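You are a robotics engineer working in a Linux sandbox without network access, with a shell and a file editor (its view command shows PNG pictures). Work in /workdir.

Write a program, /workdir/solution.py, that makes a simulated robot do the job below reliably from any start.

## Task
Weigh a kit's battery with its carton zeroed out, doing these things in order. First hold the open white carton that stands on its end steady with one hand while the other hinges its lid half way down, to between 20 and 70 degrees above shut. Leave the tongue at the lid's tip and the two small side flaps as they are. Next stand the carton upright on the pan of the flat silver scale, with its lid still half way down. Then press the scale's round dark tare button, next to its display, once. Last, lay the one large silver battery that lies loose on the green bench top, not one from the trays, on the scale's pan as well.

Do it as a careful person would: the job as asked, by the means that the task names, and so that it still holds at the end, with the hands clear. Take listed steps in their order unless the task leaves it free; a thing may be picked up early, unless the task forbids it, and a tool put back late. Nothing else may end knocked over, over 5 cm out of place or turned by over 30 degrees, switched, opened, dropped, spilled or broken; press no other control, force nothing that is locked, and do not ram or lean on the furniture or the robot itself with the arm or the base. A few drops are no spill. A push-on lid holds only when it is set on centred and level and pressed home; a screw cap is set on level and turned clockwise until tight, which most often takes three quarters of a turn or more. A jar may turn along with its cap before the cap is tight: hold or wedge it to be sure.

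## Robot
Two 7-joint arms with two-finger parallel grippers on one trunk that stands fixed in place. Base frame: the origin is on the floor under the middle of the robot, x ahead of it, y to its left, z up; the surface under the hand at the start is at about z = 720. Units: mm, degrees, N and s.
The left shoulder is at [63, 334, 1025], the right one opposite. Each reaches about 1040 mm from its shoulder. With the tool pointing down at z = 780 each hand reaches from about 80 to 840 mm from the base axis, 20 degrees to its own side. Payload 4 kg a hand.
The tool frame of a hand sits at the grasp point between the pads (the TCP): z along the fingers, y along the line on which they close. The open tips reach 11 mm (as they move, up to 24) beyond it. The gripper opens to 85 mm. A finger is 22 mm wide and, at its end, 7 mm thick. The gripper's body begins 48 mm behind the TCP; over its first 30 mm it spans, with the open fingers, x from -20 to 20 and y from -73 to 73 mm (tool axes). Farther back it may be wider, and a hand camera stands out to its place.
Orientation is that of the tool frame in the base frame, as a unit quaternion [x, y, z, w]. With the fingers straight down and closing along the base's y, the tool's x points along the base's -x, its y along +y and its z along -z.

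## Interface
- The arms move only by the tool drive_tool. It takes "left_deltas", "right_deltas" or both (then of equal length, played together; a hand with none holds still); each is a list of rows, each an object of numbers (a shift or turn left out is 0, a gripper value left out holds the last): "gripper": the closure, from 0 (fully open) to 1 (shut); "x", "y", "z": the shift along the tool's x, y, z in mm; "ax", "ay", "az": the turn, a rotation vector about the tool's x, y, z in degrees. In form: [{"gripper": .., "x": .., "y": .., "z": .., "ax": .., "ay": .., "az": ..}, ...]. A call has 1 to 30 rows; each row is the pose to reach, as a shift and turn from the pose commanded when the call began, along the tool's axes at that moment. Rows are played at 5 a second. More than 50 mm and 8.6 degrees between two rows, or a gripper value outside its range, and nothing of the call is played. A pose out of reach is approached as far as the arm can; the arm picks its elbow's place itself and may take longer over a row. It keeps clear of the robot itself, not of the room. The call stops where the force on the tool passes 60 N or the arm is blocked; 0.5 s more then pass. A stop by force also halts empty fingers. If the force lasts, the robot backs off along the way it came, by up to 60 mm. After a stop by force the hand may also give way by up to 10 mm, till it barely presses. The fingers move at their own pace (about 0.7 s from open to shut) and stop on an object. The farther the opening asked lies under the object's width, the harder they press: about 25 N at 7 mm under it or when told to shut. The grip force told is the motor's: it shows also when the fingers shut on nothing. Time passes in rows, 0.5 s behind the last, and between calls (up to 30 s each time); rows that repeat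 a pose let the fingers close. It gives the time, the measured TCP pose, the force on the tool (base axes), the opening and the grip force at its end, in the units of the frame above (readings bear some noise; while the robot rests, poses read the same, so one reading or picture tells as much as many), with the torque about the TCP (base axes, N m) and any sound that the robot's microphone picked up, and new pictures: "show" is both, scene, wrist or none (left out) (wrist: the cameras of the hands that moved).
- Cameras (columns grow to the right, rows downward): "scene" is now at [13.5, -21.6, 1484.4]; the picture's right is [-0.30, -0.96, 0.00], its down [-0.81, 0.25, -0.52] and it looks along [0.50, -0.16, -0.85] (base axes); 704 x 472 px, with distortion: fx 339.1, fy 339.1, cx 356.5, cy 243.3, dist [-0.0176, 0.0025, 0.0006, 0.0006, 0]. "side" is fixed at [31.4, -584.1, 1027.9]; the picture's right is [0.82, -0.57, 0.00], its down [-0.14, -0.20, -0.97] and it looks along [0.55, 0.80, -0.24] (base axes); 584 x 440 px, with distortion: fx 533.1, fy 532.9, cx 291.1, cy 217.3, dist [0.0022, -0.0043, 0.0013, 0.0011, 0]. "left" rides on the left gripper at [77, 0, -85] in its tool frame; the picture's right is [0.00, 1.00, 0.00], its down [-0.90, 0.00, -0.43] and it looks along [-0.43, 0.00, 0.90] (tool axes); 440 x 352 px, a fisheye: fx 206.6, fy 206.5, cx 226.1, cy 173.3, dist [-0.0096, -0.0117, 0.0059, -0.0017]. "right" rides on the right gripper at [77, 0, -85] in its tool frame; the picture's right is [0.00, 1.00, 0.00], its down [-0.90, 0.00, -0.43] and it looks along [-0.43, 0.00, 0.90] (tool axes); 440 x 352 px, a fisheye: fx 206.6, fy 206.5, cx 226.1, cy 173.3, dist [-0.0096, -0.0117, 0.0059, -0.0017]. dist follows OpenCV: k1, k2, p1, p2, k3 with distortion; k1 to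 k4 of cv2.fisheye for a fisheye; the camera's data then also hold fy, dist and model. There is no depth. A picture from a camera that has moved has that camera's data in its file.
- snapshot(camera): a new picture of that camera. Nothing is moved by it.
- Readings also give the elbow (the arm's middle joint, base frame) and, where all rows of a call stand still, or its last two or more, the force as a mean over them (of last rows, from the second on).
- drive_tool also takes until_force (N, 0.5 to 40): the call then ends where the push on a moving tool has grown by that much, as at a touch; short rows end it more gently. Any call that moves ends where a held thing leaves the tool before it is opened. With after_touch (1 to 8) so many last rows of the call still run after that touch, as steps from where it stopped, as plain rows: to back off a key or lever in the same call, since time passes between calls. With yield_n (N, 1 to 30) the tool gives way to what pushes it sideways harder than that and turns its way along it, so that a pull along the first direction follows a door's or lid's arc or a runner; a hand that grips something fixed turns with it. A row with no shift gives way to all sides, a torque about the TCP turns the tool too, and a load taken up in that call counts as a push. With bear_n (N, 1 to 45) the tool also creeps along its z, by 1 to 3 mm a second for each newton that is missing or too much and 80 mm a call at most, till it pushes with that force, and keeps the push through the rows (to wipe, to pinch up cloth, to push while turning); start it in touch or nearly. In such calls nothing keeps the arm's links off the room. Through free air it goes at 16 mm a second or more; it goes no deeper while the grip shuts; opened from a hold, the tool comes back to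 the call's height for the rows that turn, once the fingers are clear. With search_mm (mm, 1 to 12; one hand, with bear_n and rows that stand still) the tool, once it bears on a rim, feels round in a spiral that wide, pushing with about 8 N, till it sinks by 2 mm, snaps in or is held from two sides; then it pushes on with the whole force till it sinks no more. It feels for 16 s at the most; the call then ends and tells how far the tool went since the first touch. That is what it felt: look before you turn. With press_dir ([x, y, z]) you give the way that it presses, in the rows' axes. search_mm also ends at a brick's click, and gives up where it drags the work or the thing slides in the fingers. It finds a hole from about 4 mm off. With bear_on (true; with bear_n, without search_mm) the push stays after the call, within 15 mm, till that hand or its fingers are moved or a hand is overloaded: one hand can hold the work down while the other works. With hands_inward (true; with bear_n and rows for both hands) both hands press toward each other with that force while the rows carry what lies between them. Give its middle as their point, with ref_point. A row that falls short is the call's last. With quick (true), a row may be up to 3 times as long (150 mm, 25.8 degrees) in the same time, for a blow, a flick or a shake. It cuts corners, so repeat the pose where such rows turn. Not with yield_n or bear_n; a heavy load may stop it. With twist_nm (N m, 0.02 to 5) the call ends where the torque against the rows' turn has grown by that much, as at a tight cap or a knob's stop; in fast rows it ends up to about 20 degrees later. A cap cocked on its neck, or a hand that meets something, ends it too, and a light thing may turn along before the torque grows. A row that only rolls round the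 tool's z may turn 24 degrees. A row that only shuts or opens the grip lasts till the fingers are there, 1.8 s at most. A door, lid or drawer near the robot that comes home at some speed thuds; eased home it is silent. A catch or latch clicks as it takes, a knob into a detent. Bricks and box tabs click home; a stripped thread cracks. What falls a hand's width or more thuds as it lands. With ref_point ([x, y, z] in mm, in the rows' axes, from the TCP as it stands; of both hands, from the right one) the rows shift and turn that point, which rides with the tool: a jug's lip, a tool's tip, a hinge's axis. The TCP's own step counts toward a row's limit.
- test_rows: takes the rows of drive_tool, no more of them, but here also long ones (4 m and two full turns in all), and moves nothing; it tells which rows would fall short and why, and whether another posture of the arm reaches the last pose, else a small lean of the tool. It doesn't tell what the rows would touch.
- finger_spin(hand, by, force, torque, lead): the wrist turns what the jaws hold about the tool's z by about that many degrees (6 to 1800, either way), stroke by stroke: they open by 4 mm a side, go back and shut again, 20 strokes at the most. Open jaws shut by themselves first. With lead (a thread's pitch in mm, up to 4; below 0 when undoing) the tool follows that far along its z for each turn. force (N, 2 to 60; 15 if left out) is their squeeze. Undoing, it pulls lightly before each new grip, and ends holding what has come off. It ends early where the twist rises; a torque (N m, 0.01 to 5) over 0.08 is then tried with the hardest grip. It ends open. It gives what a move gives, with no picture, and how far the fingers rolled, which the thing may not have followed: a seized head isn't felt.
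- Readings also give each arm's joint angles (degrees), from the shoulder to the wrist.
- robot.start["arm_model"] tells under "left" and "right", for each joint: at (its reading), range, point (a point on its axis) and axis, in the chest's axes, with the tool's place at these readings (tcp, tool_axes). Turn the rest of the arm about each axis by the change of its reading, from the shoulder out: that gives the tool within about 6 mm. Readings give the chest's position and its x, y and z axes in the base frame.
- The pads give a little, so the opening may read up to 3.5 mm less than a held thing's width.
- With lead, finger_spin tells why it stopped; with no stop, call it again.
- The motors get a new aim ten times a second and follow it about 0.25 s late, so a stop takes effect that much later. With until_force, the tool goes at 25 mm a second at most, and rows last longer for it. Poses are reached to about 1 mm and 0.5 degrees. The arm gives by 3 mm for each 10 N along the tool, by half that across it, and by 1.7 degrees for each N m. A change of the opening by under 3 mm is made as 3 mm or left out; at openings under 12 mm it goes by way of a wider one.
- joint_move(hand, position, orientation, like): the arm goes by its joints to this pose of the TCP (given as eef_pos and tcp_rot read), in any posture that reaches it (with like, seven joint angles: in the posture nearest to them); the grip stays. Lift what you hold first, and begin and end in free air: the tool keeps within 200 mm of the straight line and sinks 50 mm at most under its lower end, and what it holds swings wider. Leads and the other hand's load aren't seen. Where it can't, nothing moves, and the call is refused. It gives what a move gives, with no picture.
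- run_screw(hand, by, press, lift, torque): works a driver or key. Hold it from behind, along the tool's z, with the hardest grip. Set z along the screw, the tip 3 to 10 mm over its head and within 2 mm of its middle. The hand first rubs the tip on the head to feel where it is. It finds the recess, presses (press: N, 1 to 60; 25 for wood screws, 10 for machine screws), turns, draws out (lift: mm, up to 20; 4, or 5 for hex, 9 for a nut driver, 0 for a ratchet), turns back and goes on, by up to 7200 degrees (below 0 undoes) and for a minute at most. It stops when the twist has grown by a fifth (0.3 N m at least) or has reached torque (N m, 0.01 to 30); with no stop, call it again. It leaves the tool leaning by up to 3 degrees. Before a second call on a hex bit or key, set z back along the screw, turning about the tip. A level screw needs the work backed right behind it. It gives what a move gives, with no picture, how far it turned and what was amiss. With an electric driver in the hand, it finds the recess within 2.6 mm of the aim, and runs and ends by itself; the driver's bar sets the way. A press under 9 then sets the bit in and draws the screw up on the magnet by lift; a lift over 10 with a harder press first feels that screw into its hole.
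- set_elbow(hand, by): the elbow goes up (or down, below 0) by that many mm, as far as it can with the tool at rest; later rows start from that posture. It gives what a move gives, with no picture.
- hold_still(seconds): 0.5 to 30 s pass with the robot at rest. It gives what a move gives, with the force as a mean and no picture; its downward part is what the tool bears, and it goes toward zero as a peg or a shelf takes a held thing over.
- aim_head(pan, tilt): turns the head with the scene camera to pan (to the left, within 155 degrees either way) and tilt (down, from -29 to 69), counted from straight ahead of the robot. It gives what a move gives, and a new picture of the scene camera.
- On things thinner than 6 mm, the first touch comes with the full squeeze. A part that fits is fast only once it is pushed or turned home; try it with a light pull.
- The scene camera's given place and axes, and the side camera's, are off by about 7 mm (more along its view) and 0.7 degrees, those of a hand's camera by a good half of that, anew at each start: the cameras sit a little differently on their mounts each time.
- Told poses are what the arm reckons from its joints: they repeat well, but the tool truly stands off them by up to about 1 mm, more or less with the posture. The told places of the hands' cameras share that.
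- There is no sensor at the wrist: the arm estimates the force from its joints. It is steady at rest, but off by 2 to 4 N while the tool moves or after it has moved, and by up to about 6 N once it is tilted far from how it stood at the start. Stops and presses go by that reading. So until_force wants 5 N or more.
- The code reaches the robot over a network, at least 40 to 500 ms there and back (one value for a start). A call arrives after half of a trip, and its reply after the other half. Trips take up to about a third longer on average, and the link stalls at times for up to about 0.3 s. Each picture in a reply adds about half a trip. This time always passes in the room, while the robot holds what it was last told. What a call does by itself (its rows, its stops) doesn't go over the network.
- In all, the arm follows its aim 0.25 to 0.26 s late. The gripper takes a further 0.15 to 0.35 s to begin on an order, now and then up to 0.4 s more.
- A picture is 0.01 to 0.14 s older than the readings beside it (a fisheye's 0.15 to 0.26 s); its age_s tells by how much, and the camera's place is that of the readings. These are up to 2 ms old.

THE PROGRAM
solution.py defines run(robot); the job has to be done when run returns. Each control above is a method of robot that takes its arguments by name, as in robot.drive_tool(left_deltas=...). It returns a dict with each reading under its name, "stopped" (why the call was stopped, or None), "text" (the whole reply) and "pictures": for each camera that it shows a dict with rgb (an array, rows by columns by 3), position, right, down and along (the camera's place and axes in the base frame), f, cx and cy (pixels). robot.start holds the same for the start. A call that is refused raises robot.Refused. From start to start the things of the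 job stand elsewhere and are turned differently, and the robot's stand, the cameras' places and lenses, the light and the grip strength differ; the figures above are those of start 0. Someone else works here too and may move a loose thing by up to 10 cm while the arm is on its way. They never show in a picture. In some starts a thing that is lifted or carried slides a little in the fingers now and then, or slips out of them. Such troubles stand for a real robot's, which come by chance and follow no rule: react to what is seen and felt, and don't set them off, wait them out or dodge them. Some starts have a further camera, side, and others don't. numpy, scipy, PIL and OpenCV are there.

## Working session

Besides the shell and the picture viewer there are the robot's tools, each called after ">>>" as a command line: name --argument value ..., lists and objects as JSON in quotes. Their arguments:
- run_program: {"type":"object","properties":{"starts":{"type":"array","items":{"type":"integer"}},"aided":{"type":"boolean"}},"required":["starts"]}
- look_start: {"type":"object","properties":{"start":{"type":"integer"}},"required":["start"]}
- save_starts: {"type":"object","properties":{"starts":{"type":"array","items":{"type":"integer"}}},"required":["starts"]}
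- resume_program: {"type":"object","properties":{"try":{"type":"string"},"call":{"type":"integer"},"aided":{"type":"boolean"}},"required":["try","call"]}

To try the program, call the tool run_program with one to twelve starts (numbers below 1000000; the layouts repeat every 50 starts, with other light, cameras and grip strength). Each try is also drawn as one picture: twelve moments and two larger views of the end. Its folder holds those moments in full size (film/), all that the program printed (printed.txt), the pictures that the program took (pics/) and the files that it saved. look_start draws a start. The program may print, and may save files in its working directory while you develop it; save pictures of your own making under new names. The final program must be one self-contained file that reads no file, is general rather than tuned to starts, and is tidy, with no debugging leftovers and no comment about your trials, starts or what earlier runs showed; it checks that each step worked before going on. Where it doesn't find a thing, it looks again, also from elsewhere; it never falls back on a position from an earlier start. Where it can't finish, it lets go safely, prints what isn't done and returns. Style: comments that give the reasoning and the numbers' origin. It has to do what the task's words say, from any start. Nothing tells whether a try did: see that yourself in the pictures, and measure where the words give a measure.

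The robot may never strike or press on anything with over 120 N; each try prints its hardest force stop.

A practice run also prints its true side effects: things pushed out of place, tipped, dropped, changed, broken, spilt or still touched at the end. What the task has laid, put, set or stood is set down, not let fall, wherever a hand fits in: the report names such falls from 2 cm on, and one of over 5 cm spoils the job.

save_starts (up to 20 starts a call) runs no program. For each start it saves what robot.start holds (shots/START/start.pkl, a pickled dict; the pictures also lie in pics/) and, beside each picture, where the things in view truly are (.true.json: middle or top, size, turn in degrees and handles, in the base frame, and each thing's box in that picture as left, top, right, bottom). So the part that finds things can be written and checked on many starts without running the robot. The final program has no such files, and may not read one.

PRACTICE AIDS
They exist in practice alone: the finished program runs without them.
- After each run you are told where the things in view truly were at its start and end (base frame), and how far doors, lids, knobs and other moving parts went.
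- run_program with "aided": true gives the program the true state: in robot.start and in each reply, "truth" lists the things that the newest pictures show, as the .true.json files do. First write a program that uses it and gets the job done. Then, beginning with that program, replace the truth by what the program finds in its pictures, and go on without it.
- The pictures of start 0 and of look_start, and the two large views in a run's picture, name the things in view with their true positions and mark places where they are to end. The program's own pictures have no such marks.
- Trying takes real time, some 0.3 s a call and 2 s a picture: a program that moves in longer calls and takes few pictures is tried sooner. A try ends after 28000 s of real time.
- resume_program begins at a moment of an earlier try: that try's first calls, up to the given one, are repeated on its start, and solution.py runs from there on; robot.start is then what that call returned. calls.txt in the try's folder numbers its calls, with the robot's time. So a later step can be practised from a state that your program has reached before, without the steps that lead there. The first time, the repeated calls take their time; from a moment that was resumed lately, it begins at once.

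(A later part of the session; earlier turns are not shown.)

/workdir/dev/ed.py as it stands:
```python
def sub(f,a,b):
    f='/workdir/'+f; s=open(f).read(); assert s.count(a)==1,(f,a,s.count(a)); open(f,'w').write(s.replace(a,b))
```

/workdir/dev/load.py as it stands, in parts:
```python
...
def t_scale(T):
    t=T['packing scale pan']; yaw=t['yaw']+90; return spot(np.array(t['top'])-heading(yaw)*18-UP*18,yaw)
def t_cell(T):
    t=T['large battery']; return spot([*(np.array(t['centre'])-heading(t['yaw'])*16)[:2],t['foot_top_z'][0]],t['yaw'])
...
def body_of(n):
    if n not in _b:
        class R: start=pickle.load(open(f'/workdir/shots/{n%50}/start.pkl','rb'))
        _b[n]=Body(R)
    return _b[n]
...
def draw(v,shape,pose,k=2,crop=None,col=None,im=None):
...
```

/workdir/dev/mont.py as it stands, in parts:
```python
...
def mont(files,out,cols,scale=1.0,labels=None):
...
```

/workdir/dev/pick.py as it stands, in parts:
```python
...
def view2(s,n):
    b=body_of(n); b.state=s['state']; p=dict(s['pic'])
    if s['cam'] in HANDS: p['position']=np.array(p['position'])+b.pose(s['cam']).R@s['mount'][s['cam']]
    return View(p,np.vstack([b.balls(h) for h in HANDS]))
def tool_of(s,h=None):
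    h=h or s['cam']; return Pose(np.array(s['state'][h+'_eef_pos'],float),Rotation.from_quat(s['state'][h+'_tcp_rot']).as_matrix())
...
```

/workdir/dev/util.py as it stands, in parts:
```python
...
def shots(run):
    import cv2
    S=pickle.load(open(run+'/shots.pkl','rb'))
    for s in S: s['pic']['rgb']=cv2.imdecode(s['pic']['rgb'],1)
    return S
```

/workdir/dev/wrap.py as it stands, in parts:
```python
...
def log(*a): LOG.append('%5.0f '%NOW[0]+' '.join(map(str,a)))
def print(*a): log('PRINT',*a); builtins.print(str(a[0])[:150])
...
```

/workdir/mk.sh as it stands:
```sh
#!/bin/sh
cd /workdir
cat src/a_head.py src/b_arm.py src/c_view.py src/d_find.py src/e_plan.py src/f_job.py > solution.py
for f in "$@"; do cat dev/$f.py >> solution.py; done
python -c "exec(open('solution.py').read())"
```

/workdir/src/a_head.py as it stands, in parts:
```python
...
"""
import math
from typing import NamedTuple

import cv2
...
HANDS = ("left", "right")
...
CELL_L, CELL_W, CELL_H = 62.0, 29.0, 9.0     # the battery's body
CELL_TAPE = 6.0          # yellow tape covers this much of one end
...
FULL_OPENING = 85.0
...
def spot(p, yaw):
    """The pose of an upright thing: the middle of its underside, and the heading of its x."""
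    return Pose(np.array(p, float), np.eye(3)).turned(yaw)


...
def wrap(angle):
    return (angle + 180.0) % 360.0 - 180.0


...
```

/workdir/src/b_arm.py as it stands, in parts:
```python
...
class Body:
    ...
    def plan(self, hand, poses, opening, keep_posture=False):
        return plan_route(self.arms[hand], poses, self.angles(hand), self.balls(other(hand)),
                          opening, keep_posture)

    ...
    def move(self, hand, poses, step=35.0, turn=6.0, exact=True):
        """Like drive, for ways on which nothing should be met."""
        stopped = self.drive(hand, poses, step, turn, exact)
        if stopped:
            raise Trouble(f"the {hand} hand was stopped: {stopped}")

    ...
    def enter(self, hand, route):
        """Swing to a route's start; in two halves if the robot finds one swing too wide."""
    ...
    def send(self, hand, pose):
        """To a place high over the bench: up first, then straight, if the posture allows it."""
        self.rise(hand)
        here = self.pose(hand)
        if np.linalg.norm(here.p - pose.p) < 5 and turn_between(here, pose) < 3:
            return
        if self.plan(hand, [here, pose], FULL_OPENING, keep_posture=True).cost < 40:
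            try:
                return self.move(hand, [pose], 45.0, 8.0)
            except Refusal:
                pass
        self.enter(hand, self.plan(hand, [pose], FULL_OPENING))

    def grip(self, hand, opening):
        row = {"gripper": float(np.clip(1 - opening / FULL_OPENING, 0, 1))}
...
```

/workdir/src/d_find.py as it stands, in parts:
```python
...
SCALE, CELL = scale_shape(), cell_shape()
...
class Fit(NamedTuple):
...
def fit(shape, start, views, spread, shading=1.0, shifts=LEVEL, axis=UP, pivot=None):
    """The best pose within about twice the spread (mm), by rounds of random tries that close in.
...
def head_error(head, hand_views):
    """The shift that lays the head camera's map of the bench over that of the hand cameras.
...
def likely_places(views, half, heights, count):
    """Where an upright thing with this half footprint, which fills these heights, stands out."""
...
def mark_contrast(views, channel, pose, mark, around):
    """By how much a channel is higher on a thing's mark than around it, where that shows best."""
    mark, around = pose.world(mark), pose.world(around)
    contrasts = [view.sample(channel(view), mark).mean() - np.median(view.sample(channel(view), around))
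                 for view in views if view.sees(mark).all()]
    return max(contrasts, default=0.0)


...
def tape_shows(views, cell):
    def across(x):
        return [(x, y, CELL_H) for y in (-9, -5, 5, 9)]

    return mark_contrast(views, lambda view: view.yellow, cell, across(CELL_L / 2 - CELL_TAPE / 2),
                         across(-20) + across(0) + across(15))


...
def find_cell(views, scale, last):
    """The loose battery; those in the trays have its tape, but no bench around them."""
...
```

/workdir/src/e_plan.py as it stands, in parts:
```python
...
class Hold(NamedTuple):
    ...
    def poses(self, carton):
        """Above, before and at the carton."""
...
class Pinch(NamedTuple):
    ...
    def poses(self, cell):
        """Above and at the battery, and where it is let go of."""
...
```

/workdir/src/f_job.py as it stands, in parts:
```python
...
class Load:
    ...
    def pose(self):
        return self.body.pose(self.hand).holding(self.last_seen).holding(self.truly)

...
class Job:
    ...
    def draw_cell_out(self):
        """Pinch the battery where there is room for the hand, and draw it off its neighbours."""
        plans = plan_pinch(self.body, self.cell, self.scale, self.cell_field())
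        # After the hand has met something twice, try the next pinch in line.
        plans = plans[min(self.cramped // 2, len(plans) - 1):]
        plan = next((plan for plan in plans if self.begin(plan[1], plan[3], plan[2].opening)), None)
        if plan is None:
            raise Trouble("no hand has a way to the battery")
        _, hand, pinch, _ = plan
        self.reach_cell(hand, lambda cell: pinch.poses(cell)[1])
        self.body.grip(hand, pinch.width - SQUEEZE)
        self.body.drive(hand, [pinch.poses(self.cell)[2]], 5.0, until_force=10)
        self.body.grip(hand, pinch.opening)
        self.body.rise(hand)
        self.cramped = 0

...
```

>>> run_program --starts '[24,20,15,18]' --aided true

```text
start 24: the program ran to its end; ended at 420 s after 161 calls; force stops 0; side effects: none; picture: runs/013_start24/film.png
truly, at the start (base frame, mm): bar-marked carton middle [514.0, 25.0, 769.0], turned 71.0 degrees; bar-marked carton lid middle [499.0, 30.0, 827.0], turned to 118.0 degrees (shut 0.0, open 150.0); packing scale pan top [718.0, 130.0, 738.0], turned -90.0 degrees; packing scale tare button middle [614.0, 75.0, 739.0], slid to -0.0 (shut 0.0, open 2.0); large battery middle [386.0, -159.0, 724.0], turned 98.0 degrees; bar-marked carton plain-side flap middle [523.0, 56.0, 824.0], turned to 100.0 degrees (shut 0.0, open 120.0); kit tub lid middle [660.0, -335.0, 826.0], turned 90.0 degrees; bar-marked carton seam-side flap middle [502.0, -5.0, 824.0], turned to 100.0 degrees (shut 0.0, open 120.0); bar-marked carton tongue middle [492.0, 33.0, 841.0], turned to 106.0 degrees (shut 18.0, open 108.0); sealed kit carton middle [630.0, 350.0, 731.0], turned 170.0 degrees; clear kit tub middle [660.0, -335.0, 770.0],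 turned 90.0 degrees; packing scale middle [700.0, 130.0, 729.0], turned -90.0 degrees; rubber stamp middle [630.0, -30.0, 759.0], turned 95.0 degrees; ink pad middle [680.0, -150.0, 728.0], turned 90.0 degrees; sealed kit carton middle [620.0, 480.0, 731.0], turned -175.0 degrees; black parts bag middle [818.0, 431.0, 742.0]
truly, at the end (base frame, mm): bar-marked carton middle [514.0, 25.0, 769.0], turned 71.0 degrees; bar-marked carton lid middle [499.0, 30.0, 827.0], turned to 118.0 degrees (shut 0.0, open 150.0); packing scale pan top [718.0, 130.0, 738.0], turned -90.0 degrees; packing scale tare button middle [614.0, 75.0, 739.0], slid to -0.0 (shut 0.0, open 2.0); large battery middle [557.0, 147.0, 733.0], turned -3.0 degrees; tester power switch middle [455.0, 647.0, 768.0], slid to -0.0 (shut 0.0, open 12.0); test key middle [454.0, 702.0, 765.0], slid to -0.0 (shut 0.0, open 4.0); charger tester middle [430.0, 700.0, 746.0], turned 90.0 degrees; sealed kit carton middle [620.0, 480.0, 731.0], turned -175.0 degrees; kit tub lid middle [660.0, -335.0, 826.0], turned 90.0 degrees; clear kit tub middle [660.0, -335.0, 770.0], turned 90.0 degrees; add key middle [443.0, 883.0, 759.0], slid to -0.0 (shut 0.0, open 4.0); sealed kit carton middle [630.0, 350.0, 731.0], turned 170.0 degrees
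truly, parts that move: bar-marked carton lid turns from 0 (shut) to 150 (open) degrees: 118 at the start, 118 to 118 on the way, 118 at the end; packing scale tare button slides from 0 (shut) to 2 (open) mm: -0 at the start, -0 to -0 on the way, -0 at the end; bar-marked carton plain-side flap turns from 0 (shut) to 120 (open) degrees: 100 at the start, 100 to 100 on the way, 100 at the end; bar-marked carton seam-side flap turns from 0 (shut) to 120 (open) degrees: 100 at the start, 100 to 100 on the way, 100 at the end; bar-marked carton tongue turns from 18 (shut) to 108 (open) degrees: 106 at the start, 106 to 106 on the way, 106 at the end; tester power switch slides from 0 (shut) to 12 (open) mm: -0 at the start, -0 to -0 on the way, -0 at the end; test key slides from 0 (shut) to 4 (open) mm: -0 at the start, -0 to -0 on the way, -0 at the end; add key slides from 0 (shut) to 4 (open) mm: -0 at the start, -0 to -0 on the way, -0 at the end
Trouble: the hand met something beside the battery.
Trouble: the hand met something beside the battery.
Trouble: the battery is not where it was.
lean3False

start 20: the program ran to its end; ended at 266 s after 136 calls; force stops 0; side effects: none; picture: runs/013_start20/film.png
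truly, at the start (base frame, mm): bar-marked carton middle [384.0, 20.0, 769.0], turned 116.0 degrees; bar-marked carton lid middle [370.0, 13.0, 827.0], turned to 118.0 degrees (shut 0.0, open 150.0); packing scale pan top [618.0, 130.0, 738.0], turned -90.0 degrees; packing scale tare button middle [514.0, 75.0, 739.0], slid to -0.0 (shut 0.0, open 2.0); large battery middle [330.0, -115.0, 724.0], turned -92.0 degrees; kit tub lid middle [560.0, -335.0, 826.0], turned 90.0 degrees; bar-marked carton seam-side flap middle [396.0, -10.0, 824.0], turned to 100.0 degrees (shut 0.0, open 120.0); bar-marked carton tongue middle [363.0, 10.0, 841.0], turned to 106.0 degrees (shut 18.0, open 108.0); rubber stamp middle [530.0, -30.0, 759.0], turned 95.0 degrees; ink pad middle [580.0, -150.0, 728.0], turned 90.0 degrees; clear kit tub middle [560.0, -335.0, 770.0], turned 90.0 degrees; bar-marked carton plain-side flap middle [368.0, 48.0, 824.0], turned to 100.0 degrees (shut 0.0, open 120.0); sealed kit carton middle [530.0, 350.0, 731.0], turned 170.0 degrees; lot card middle [750.0, -150.0, 720.0], turned 99.0 degrees; parts scoop middle [720.0, -15.0, 741.0], turned -175.0 degrees; sealed kit carton middle [520.0, 480.0, 731.0], turned -175.0 degrees
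truly, at the end (base frame, mm): bar-marked carton middle [384.0, 20.0, 769.0], turned 116.0 degrees; bar-marked carton lid middle [370.0, 13.0, 827.0], turned to 118.0 degrees (shut 0.0, open 150.0); packing scale pan top [618.0, 130.0, 738.0], turned -90.0 degrees; packing scale tare button middle [514.0, 75.0, 739.0], slid to -0.0 (shut 0.0, open 2.0); large battery middle [603.0, 132.0, 742.0], turned 74.0 degrees; kit tub lid middle [560.0, -335.0, 826.0], turned 90.0 degrees; bar-marked carton seam-side flap middle [396.0, -10.0, 824.0], turned to 100.0 degrees (shut 0.0, open 120.0); bar-marked carton tongue middle [363.0, 10.0, 841.0], turned to 106.0 degrees (shut 18.0, open 108.0); sealed kit carton middle [530.0, 350.0, 731.0], turned 170.0 degrees; clear kit tub middle [560.0, -335.0, 770.0], turned 90.0 degrees; sealed kit carton middle [520.0, 480.0, 731.0], turned -175.0 degrees; bar-marked carton plain-side flap middle [368.0, 48.0, 824.0], turned to 100.0 degrees (shut 0.0, open 120.0); ink pad middle [580.0, -150.0, 728.0], turned 90.0 degrees; rubber stamp middle [530.0, -30.0, 759.0], turned 95.0 degrees; packing scale middle [600.0, 130.0, 729.0], turned -90.0 degrees; tester power switch middle [355.0, 647.0, 768.0], slid to -0.0 (shut 0.0, open 12.0)
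truly, parts that move: bar-marked carton lid turns from 0 (shut) to 150 (open) degrees: 118 at the start, 118 to 118 on the way, 118 at the end; packing scale tare button slides from 0 (shut) to 2 (open) mm: -0 at the start, -0 to -0 on the way, -0 at the end; bar-marked carton seam-side flap turns from 0 (shut) to 120 (open) degrees: 100 at the start, 100 to 100 on the way, 100 at the end; bar-marked carton tongue turns from 18 (shut) to 108 (open) degrees: 106 at the start, 106 to 106 on the way, 106 at the end; bar-marked carton plain-side flap turns from 0 (shut) to 120 (open) degrees: 100 at the start, 100 to 100 on the way, 100 at the end; tester power switch slides from 0 (shut) to 12 (open) mm: -0 at the start, -0 to -0 on the way, -0 at the end; test key slides from 0 (shut) to 4 (open) mm: -0 at the start, -0 to -0 on the way, -0 at the end; add key slides from 0 (shut) to 4 (open) mm: -0 at the start, -0 to -0 on the way, -0 at the end
leanTrue

start 15: the program ran to its end; ended at 387 s after 187 calls; force stops 0; side effects: none; picture: runs/013_start15/film.png
truly, at the start (base frame, mm): bar-marked carton middle [373.0, 37.0, 769.0], turned 79.0 degrees; bar-marked carton lid middle [358.0, 40.0, 827.0], turned to 118.0 degrees (shut 0.0, open 150.0); packing scale pan top [618.0, 130.0, 738.0], turned -90.0 degrees; packing scale tare button middle [514.0, 75.0, 739.0], slid to -0.0 (shut 0.0, open 2.0); large battery middle [279.0, -187.0, 724.0], turned 110.0 degrees; bar-marked carton plain-side flap middle [377.0, 69.0, 824.0], turned to 100.0 degrees (shut 0.0, open 120.0); bar-marked carton seam-side flap middle [365.0, 6.0, 824.0], turned to 100.0 degrees (shut 0.0, open 120.0); bar-marked carton tongue middle [351.0,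 41.0, 841.0], turned to 106.0 degrees (shut 18.0, open 108.0); packing scale middle [600.0, 130.0, 729.0], turned -90.0 degrees; sealed kit carton middle [530.0, 350.0, 731.0], turned 170.0 degrees; rubber stamp middle [530.0, -30.0, 759.0], turned 95.0 degrees; kit tub lid middle [560.0, -335.0, 826.0], turned 90.0 degrees; ink pad middle [580.0, -150.0, 728.0], turned 90.0 degrees; clear kit tub middle [560.0, -335.0, 770.0], turned 90.0 degrees; sealed kit carton middle [520.0, 480.0, 731.0], turned -175.0 degrees; black parts bag middle [718.0, 431.0, 742.0]
truly, at the end (base frame, mm): bar-marked carton middle [373.0, 37.0, 769.0], turned 79.0 degrees; bar-marked carton lid middle [358.0, 40.0, 827.0], turned to 118.0 degrees (shut 0.0, open 150.0); packing scale pan top [618.0, 130.0, 738.0], turned -90.0 degrees; packing scale tare button middle [514.0, 75.0, 739.0], slid to -0.0 (shut 0.0, open 2.0); large battery middle [461.0, 172.0, 724.0], turned 109.0 degrees; tester power switch middle [355.0, 647.0, 768.0], slid to -0.0 (shut 0.0, open 12.0); test key middle [354.0, 702.0, 765.0], slid to -0.0 (shut 0.0, open 4.0); charger tester middle [330.0, 700.0, 746.0], turned 90.0 degrees; sealed kit carton middle [520.0, 480.0, 731.0], turned -175.0 degrees; kit tub lid middle [560.0, -335.0, 826.0], turned 90.0 degrees; clear kit tub middle [560.0, -335.0, 770.0], turned 90.0 degrees; sealed kit carton middle [530.0, 350.0, 731.0], turned 170.0 degrees; ring-marked carton middle [568.0, 748.0, 731.0], turned 8.0 degrees; ring-marked carton seam-side flap middle [530.0, 798.0, 729.0], turned to 92.0 degrees (shut 0.0, open 120.0)
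truly, parts that move: bar-marked carton lid turns from 0 (shut) to 150 (open) degrees: 118 at the start, 118 to 118 on the way, 118 at the end; packing scale tare button slides from 0 (shut) to 2 (open) mm: -0 at the start, -0 to -0 on the way, -0 at the end; bar-marked carton plain-side flap turns from 0 (shut) to 120 (open) degrees: 100 at the start, 100 to 100 on the way, 100 at the end; bar-marked carton seam-side flap turns from 0 (shut) to 120 (open) degrees: 100 at the start, 100 to 100 on the way, 100 at the end; bar-marked carton tongue turns from 18 (shut) to 108 (open) degrees: 106 at the start, 106 to 106 on the way, 106 at the end; tester power switch slides from 0 (shut) to 12 (open) mm: -0 at the start, -0 to -0 on the way, -0 at the end; test key slides from 0 (shut) to 4 (open) mm: -0 at the start, -0 to -0 on the way, -0 at the end; ring-marked carton seam-side flap turns from 0 (shut) to 120 (open) degrees: 92 at the start, 92 to 92 on the way, 92 at the end
Trouble: the battery is not where it was.
Trouble: the hand met something beside the battery.
Trouble: the hand met something beside the battery.
Trouble: the hand met something beside the battery.
lean2False

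start 18: the program ran to its end; ended at 196 s after 81 calls; force stops 0; side effects: big battery is still touched; picture: runs/013_start18/film.png
truly, at the start (base frame, mm): bar-marked carton middle [440.0, 62.0, 769.0], turned 1.0 degrees; bar-marked carton lid middle [440.0, 78.0, 827.0], turned to 118.0 degrees (shut 0.0, open 150.0); packing scale pan top [618.0, 80.0, 738.0], turned -90.0 degrees; packing scale tare button middle [514.0, 25.0, 739.0], slid to -0.0 (shut 0.0, open 2.0); large battery middle [233.0, -220.0, 724.0], turned 31.0 degrees; sealed kit carton middle [530.0, 300.0, 731.0], turned 170.0 degrees; sealed kit carton middle [520.0, 430.0, 731.0], turned -175.0 degrees; bar-marked carton tongue middle [440.0, 85.0, 841.0], turned to 106.0 degrees (shut 18.0, open 108.0); bar-marked carton seam-side flap middle [408.0, 64.0, 824.0], turned to 100.0 degrees (shut 0.0, open 120.0); bar-marked carton plain-side flap middle [472.0, 64.0, 824.0], turned to 100.0 degrees (shut 0.0, open 120.0); black parts bag middle [718.0, 381.0, 742.0]; rubber stamp middle [530.0, -80.0, 759.0], turned 95.0 degrees; packing scale middle [600.0, 80.0, 729.0], turned -90.0 degrees; kit tub lid middle [560.0, -385.0, 826.0], turned 90.0 degrees; ink pad middle [580.0, -200.0, 728.0], turned 90.0 degrees; small screwdriver middle [705.0, 556.0, 727.0], turned -7.0 degrees
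truly, at the end (base frame, mm): bar-marked carton middle [440.0, 62.0, 769.0], turned 1.0 degrees; bar-marked carton lid middle [440.0, 78.0, 827.0], turned to 118.0 degrees (shut 0.0, open 150.0); packing scale pan top [618.0, 80.0, 738.0], turned -90.0 degrees; packing scale tare button middle [514.0, 25.0, 739.0], slid to -0.0 (shut 0.0, open 2.0); large battery middle [374.0, 519.0, 1018.0], turned -90.0 degrees; tester power switch middle [355.0, 597.0, 768.0], slid to -0.0 (shut 0.0, open 12.0); test key middle [354.0, 652.0, 765.0], slid to -0.0 (shut 0.0, open 4.0); charger tester middle [330.0, 650.0, 746.0], turned 90.0 degrees; kit tub lid middle [560.0, -385.0, 826.0], turned 90.0 degrees; sealed kit carton middle [520.0, 430.0, 731.0], turned -175.0 degrees; clear kit tub middle [560.0, -385.0, 770.0], turned 90.0 degrees; ring-marked carton middle [568.0, 699.0, 731.0], turned 8.0 degrees; add key middle [343.0, 833.0, 759.0], slid to -0.0 (shut 0.0, open 4.0); ring-marked carton seam-side flap middle [529.0, 749.0, 729.0], turned to 92.0 degrees (shut 0.0, open 120.0); sealed kit carton middle [530.0, 300.0, 731.0], turned 170.0 degrees; tally counter middle [330.0, 850.0, 738.0], turned 90.0 degrees
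truly, parts that move: bar-marked carton lid turns from 0 (shut) to 150 (open) degrees: 118 at the start, 118 to 118 on the way, 118 at the end; packing scale tare button slides from 0 (shut) to 2 (open) mm: -0 at the start, -0 to -0 on the way, -0 at the end; bar-marked carton tongue turns from 18 (shut) to 108 (open) degrees: 106 at the start, 106 to 106 on the way, 106 at the end; bar-marked carton seam-side flap turns from 0 (shut) to 120 (open) degrees: 100 at the start, 100 to 100 on the way, 100 at the end; bar-marked carton plain-side flap turns from 0 (shut) to 120 (open) degrees: 100 at the start, 100 to 100 on the way, 100 at the end; tester power switch slides from 0 (shut) to 12 (open) mm: -0 at the start, -0 to -0 on the way, -0 at the end; test key slides from 0 (shut) to 4 (open) mm: -0 at the start, -0 to -0 on the way, -0 at the end; add key slides from 0 (shut) to 4 (open) mm: -0 at the start, -0 to -0 on the way, -0 at the end
Trouble: the left hand cannot go that way.
Trouble: the left hand cannot go that way.
Trouble: joint_move was refused: it found no way there; nothing moved.
Trouble: no hand has a way to the battery.
Trouble: joint_move was refused: it found no way there; nothing moved.
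Trouble: joint_move was refused: it found no way there; nothing moved.
relayFalse
```

```bash
cd /workdir; for n in 24 20 15 18; do echo == $n; sed -n '/PROVOKED/,$p' runs/013_start$n/log.txt | grep -e find_cell -e PROVOKED -e plan_ -e PRINT -e END -e '> sweep' -e stop| cut -c1-130; done
```

```text
== 24
   82 PROVOKED lean3 C(514 25 720 y71 t0) B(566 147 720 y-5 t19) S(700 130 720 y0 t0) lid 118
   91 find_cell #13 None B(566 147 720 y-5 t19)
  104 find_cell #16 (563 147 720 y-10 t0) B(566 147 720 y-5 t19)
  104 > sweep_rim
  151 find_cell #19 (587 131 738 y141 t0) B(541 148 720 y-3 t11)
  151 plan_pinch [(309, 'right', 0, 14), (454, 'left', 270, 14), (1332, 'left', 90, 4)]
  194 PRINT Trouble: the hand met something beside the battery.
  220 find_cell #27 (588 129 738 y143 t0) B(541 148 720 y-3 t11)
  220 > sweep_rim
  260 find_cell #30 (587 130 738 y146 t0) B(541 148 720 y-3 t11)
  260 plan_pinch [(311, 'right', 0, 13), (518, 'left', 270, 11), (1371, 'left', 90, 5)]
  298    stop stopped in row 5 (right hand): the force on the tool changed by as much as  None ('right', np.float64(754.2), np.flo
  298 PRINT Trouble: the hand met something beside the battery.
  333 find_cell #38 (591 130 738 y145 t0) B(541 148 720 y-3 t11)
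  333 > sweep_rim
  374 find_cell #41 (590 130 738 y146 t0) B(541 148 720 y-3 t11)
  374 plan_pinch [(243, 'left', 270, 11), (278, 'right', 0, 13), (1134, 'left', 90, 4)]
  404    stop stopped in row 5 (right hand): the force on the tool changed by as much as  None ('right', np.float64(754.3), np.flo
  404 PRINT Trouble: the battery is not where it was.
  420 PRINT lean3False
  420 END C(514 25 720 y71 t0) B(541 148 720 y-3 t11) S(700 130 720 y0 t0) lid 118 closest (69, 'rubber stamp', 'left', 358)
== 20
   90 PROVOKED lean C(384 20 720 y116 t0) B(482 160 720 y90 t55) S(600 130 720 y0 t0) lid 118
   99 find_cell #13 (485 154 720 y90 t0) B(482 160 720 y90 t55)
   99 > sweep_rim
  145 find_cell #16 (455 159 720 y89 t0) B(454 160 720 y90 t180)
  145 plan_pinch [(60, 'right', 90, 5), (432, 'left', 0, 7), (440, 'left', 270, 5), (768, 'right', 180, 3)]
  195 find_cell #24 (373 157 720 y89 t0) B(374 160 720 y90 t180)
  195 plan_cell [(31, 'right', 0.0, 18), (36, 'left', 0.0, 23), '(373 157 753 y89 t0)', '(380 160 753 y87 t0)', '(421 186 753 y75 
  250    stop stopped in row 15 (right hand): the force on the tool changed by as much as None ('right', np.float64(763.7), np.flo
  265 PRINT leanTrue
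  265 END C(384 20 720 y116 t0) B(599 117 738 y74 t180) S(600 130 720 y0 t0) lid 118 closest (79, 'parts scoop', 'right', 251)
== 15
  128 PROVOKED lean2 C(373 37 720 y79 t0) B(472 164 714 y125 t21) S(600 130 720 y0 t0) lid 118
  135 find_cell #19 (478 163 720 y128 t0) B(472 164 714 y125 t21)
  135 > sweep_rim
  181 find_cell #22 (468 153 720 y108 t0) B(466 157 720 y109 t0)
  181 plan_pinch [(141, 'left', 0, 33), (226, 'left', 270, 4), (659, 'right', 180, 4), (735, 'right', 90, 3)]
  213    stop stopped in row 4 (left hand): the force on the tool changed by as much as w None ('left', np.float64(755.5), np.floa
  213 PRINT Trouble: the hand met something beside the battery.
  227 find_cell #30 (468 153 720 y108 t0) B(466 157 720 y109 t0)
  227 > sweep_rim
  264 find_cell #33 (468 154 720 y108 t0) B(466 157 720 y109 t0)
  264 plan_pinch [(145, 'left', 0, 33), (221, 'left', 270, 4), (692, 'right', 180, 4), (739, 'right', 90, 3)]
  289    stop stopped in row 4 (left hand): the force on the tool changed by as much as w None ('left', np.float64(755.3), np.floa
  289 PRINT Trouble: the hand met something beside the battery.
  302 find_cell #41 (466 155 720 y109 t0) B(466 157 720 y109 t0)
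  302 > sweep_rim
  338 find_cell #44 (466 156 720 y109 t0) B(466 157 720 y109 t0)
  338 plan_pinch [(132, 'left', 0, 37), (146, 'left', 270, 4), (259, 'right', 180, 3), (407, 'right', 90, 2)]
  378    stop stopped in row 5 (left hand): the force on the tool changed by as much as w None ('left', np.float64(749.2), np.floa
  378 PRINT Trouble: the hand met something beside the battery.
  387 PRINT lean2False
  387 END C(373 37 720 y79 t0) B(466 157 720 y109 t0) S(600 130 720 y0 t0) lid 118 closest (93, 'rubber stamp', 'left', 374)
== 18
```

```bash
cd /workdir; grep -v -e find_scale -e find_carton -e room runs/013_start18/log.txt | cut -c1-230 | head -50
```

```text
    1 mount_error [-2.6 -1.7  3.6]
    2 mount_error [-4.8  4.3  3.5]
   11 find_cell #4 (224 -230 720 y32 t0) B(219 -228 720 y31 t0)
   11 prov 1257 left Pinch(side=90, width=62.0, offset=15.5, lean=8.0)
   47 still #5 battery (220 -228 720 y32 t0) 0.74 was (224 -230 720 y32 t0) B(219 -228 720 y31 t0)
   50 still #6 battery (220 -229 720 y31 t0) 0.82 was (220 -228 720 y32 t0) B(219 -228 720 y31 t0)
   54 still #7 battery (221 -229 720 y31 t0) 0.84 was (220 -229 720 y31 t0) B(219 -228 720 y31 t0)
   56 still #8 battery (221 -229 720 y30 t0) 0.82 was (221 -229 720 y31 t0) B(219 -228 720 y31 t0)
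   56 SHORT left hand would fall short: row 2, 3, 4, 5 (row 2: the arm would meet the robot's body; short by 5.0 mm and 0.0 degrees; no clear posture reaches the last pose from here; it does with the tool turned 
   56 PRINT Trouble: the left hand cannot go that way.
   56 > let_go
   73 < let_go
   83 find_cell #11 (224 -230 720 y32 t0) B(219 -228 720 y31 t0)
   83 prov 1260 left Pinch(side=270, width=62.0, offset=15.5, lean=8.0)
  110 still #12 battery (219 -228 720 y32 t0) 0.71 was (224 -230 720 y32 t0) B(219 -228 720 y31 t0)
  112 still #13 battery (218 -227 720 y31 t0) 0.77 was (219 -228 720 y32 t0) B(219 -228 720 y31 t0)
  117 still #14 battery (218 -226 720 y29 t0) 0.78 was (218 -227 720 y31 t0) B(219 -228 720 y31 t0)
  118 still #15 battery (218 -227 720 y31 t0) 0.78 was (218 -226 720 y29 t0) B(219 -228 720 y31 t0)
  120 still #16 battery (219 -227 720 y33 t0) 0.75 was (218 -227 720 y31 t0) B(219 -228 720 y31 t0)
  123 pinched 62.0
  123 SHORT left hand would fall short: row 17, 18, 19, 20, 21, 22, 23, 24, 25, 26, 27, 28 (row 17: the arm would meet the other arm; short by 3.0 mm and 3.0 degrees; no clear posture reaches the last pose from h
  123 PRINT Trouble: the left hand cannot go that way.
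  123 > let_go
  134 < let_go
  134 REFUSED joint_move was refused: it found no way there; nothing moved
  137 REFUSED joint_move was refused: it found no way there; nothing moved
  137 PRINT Trouble: joint_move was refused: it found no way there; nothing moved.
  137 > let_go
  139 < let_go
  145 find_cell #19 None B(415 324 966 y-90 t23)
  163 find_cell #22 None B(555 275 975 y-89 t23)
  180 find_cell #25 (913 -367 720 y-160 t0) B(314 254 995 y-90 t23)
  180 > draw_cell_out
  180 plan_pinch []
  180 PRINT Trouble: no hand has a way to the battery.
  180 > let_go
  195 < let_go
  195 REFUSED joint_move was refused: it found no way there; nothing moved
  195 REFUSED joint_move was refused: it found no way there; nothing moved
  195 PRINT Trouble: joint_move was refused: it found no way there; nothing moved.
  195 > let_go
  195 < let_go
  195 REFUSED joint_move was refused: it found no way there; nothing moved
  195 REFUSED joint_move was refused: it found no way there; nothing moved
  195 PRINT Trouble: joint_move was refused: it found no way there; nothing moved.
  195 > let_go
  195 < let_go
  195 PRINT relayFalse
  195 END C(440 62 720 y1 t0) B(374 535 995 y-90 t24) S(600 80 720 y0 t0) lid 118 closest (148, 'kit tub lid', 'right', 145)
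```

```bash
cd /workdir; python - <<'EOF'
exec(open('dev/pick.py').read())
S=shots('runs/013_start24'); n=24; k=19
V=[view2(x,n) for x in S[k-2:k+1]]; V[2].place+=head_error(V[2],V[:2]); T=S[k]['truth']; sc=t_scale(T); c=t_cell(T)
ph=spot([587,131,738],141)
for p in (c,ph):
    for sh in (0.,1.):
        f=fit(CELL,p,V,3.0,sh); print(sh,f.pose.p,round(f.pose.yaw),round(f.score,2),round(tape_shows(V,f.pose),2))
print(np.array(likely_places(V,(31,14.5),[9],10)))
ims=[]
for v in V:
    im=draw(v,CELL,c,k=4,col=(255,0,255)); ims.append(draw(v,CELL,ph,k=4,crop=420,im=im))
mont(ims,'dev/m.png',3,1.0)
EOF
```

```text
0.0 [535.8 147.5 720. ] -4 0.52 0.14
1.0 [537.6 148.4 720. ] -2 0.75 0.22
0.0 [574.3 139.1 738. ] 145 0.1 0.07
1.0 [586.7 131.4 738. ] 141 0.52 0.58
[[ 536.  148.  720.]
 [ 900.  260.  720.]
 [ 624.  -28.  720.]
 [ 508.   24.  720.]
 [ 928. -220.  720.]
 [ 720. -192.  720.]
 [ 624.  524.  720.]
 [ 620.  308.  720.]
 [ 616. -172.  720.]
 [ 732.  324.  720.]]
```

View /workdir/dev/m.png

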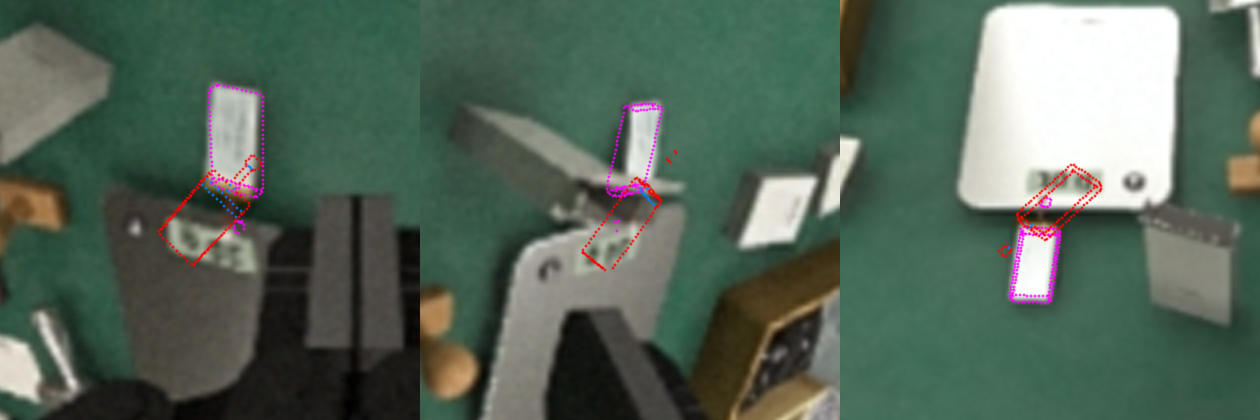

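```bash
cd /workdir; grep -c REFUSED runs/009*/log.txt runs/01[0-3]*/log.txt | grep -v ":0"; python - <<'EOF'
exec(open('dev/pick.py').read())
S=shots('runs/013_start18')
for k in (4,16,19,22,25):
    st=S[k]['state']; print(k,S[k]['t'],[(np.round(st[h+'_eef_pos']),np.round(st[h+'_joint angles'])) for h in HANDS])
b=body_of(18); print(b.arms['left'].ranges.T)
EOF
tail -12 runs/013_start18/calls.txt
```

```text
runs/013_start18/log.txt:6
4 10.6 [(array([ 400.,  330., 1000.]), array([ -70.,   55., -104.,  106.,   36.,   78.,  141.])), (array([ 400., -230., 1000.]), array([-59.,  44., -96., 108.,  28.,  65., 136.]))]
16 120.4 [(array([ 228., -242.,  740.]), array([75., 63.,  6., 60., -8., 65., -9.])), (array([ 360., -520., 1030.]), array([ -58.,   19.,  -17.,   91.,  -11.,   85., -136.]))]
19 145.4 [(array([ 401.,  330., 1000.]), array([  -4.,   11.,   18.,  108.,  -25.,   72., -148.])), (array([ 400., -230., 1000.]), array([-126.,  -28.,  -97.,  108.,  -46.,   85., -137.]))]
22 163.2 [(array([ 540.,  280., 1010.]), array([  25.,   34.,   55.,   84.,  -46.,   89., -146.])), (array([ 540., -171., 1011.]), array([-140.,  -42., -109.,   82.,  -58.,   95., -150.]))]
25 179.9 [(array([ 300.,  260., 1030.]), array([  83.,   25.,  124.,  121.,  -36.,   91., -129.])), (array([ 300., -279., 1028.]), array([-102.,  -18.,  -66.,  118.,  -33.,   86., -134.]))]
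[[-175. -126. -175.    2. -175. -117. -175.]
 [ 175.  126.  175.  145.  175.  117.  175.]]
64 163.3 s snapshot
65 163.5 s snapshot
66 163.7 s snapshot
67 177.7 s joint_move
68 177.8 s test_rows
69 179.9 s drive_tool
70 180.0 s snapshot
71 180.2 s snapshot
72 180.4 s snapshot
73 190.9 s joint_move
74 191.2 s test_rows
75 195.1 s drive_tool
```

```bash
cd /workdir; cat > /tmp/e.py <<'EOF'
exec(open('/workdir/dev/ed.py').read())
sub('src/b_arm.py','''        if self.plan(hand, [here, pose], FULL_OPENING, keep_posture=True).cost < 40:
            try:
                return self.move(hand, [pose], 45.0, 8.0)
            except Refusal:
                pass
        self.enter(hand, self.plan(hand, [pose], FULL_OPENING))
''','''        if self.plan(hand, [here, pose], FULL_OPENING, keep_posture=True).cost < 40:
            with suppress(Refusal):
                return self.move(hand, [pose], 45.0, 8.0)
        with suppress(Refusal):
            return self.enter(hand, self.plan(hand, [pose], FULL_OPENING))
        # Up here it does no harm to fall short: the robot keeps clear of itself.
        self.move(hand, [pose], 45.0, 8.0, exact=False)
''')
sub('src/a_head.py','import math\n','import math\nfrom contextlib import suppress\n')
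sub('src/f_job.py','[pinch.poses(self.cell)[2]], 5.0, until_force=10)','[pinch.poses(self.cell)[2]], 5.0, exact=False, until_force=10)')
sub('src/d_find.py','''    return mark_contrast(views, lambda view: view.yellow, cell, across(CELL_L / 2 - CELL_TAPE / 2),
                         across(-20) + across(0) + across(15))
''','''    # If that end is raised on something, the tape shows up to its own width off.
    return max(mark_contrast(views, lambda view: view.yellow, cell, across(CELL_L / 2 - CELL_TAPE / 2 + off),
                             across(-20) + across(0) + across(15)) for off in (-3, 0, 3, 6))
''')
EOF
python /tmp/e.py; cat > dev/t2.py <<'EOF'
exec(open('/workdir/dev/pick.py').read())
import time
for run in sorted(glob.glob('runs/01[023]_start*')):
    n=int(run.split('start')[1]); S=shots(run); last=None; out=[]
    for k,s in enumerate(S):
        if not(s['cam']=='scene' and k>=2 and S[k-2]['cam']=='left' and s['tag']!='scale_has_moved' and 1000-2<tool_of(s,'left').p[2]<1032 and abs(tool_of(s,'right').p[1]+230)<70): continue
        T=s['truth']; c=t_cell(T); sc=t_scale(T)
        key=(tuple((c.p/25).round()),round(tool_of(s,'left').p[0],-1))
        if key==last or c.p[2]>760: continue
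        last=key
        V=[view2(x,n) for x in S[k-2:k+1]]; V[2].place+=head_error(V[2],V[:2])
        f=find_cell(V,sc,None)
        e=None if f is None else (round(np.linalg.norm((f.p-c.p)[:2])),round(wrap(f.yaw-c.yaw)))
        if e is None or e[0]>9 or abs(e[1])>8: out.append((k,'pan' if c.p[2]>730 else 'bench',T['large battery']['tilt'],e))
        else: out.append('.')
    print(run[5:],*out)
EOF
python dev/t2.py
```

```text
010_start1 . .
010_start10 . . .
010_start12 . .
010_start3 . . . . .
010_start4 . .
010_start5 . .
010_start6 . .
010_start7 . . . .
012_start12 . . . (35, 'pan', 0, None)
012_start15 . . . .
012_start17 . . . . .
012_start2 . . . .
012_start20 . . . (31, 'bench', 90, (57, 158))
012_start24 . . . (35, 'pan', 0, None)
013_start15 . . . . .
013_start18 .
013_start20 . . . . .
013_start24 . . . . .
```

```bash
cd /workdir; ./mk.sh wrap; cat > dev/brief.py <<'EOF'
import sys,glob,re
for d in sorted(glob.glob('/workdir/runs/%s_start*'%sys.argv[1]),key=lambda d:int(d.split('start')[1])):
    try: L=open(d+'/log.txt').read().split('\n')
    except: print(d,'no log'); continue
    print(d.split('/')[-1], L[-2][:170])
    for l in L:
        if re.search(r'PRINT (Trouble|Not)|REFUSED|SHORT| slid |> (regrip|draw|sweep)|None [CBS]\(',l): print('    ',l[:150])
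EOF
```

```text
(no output)
```

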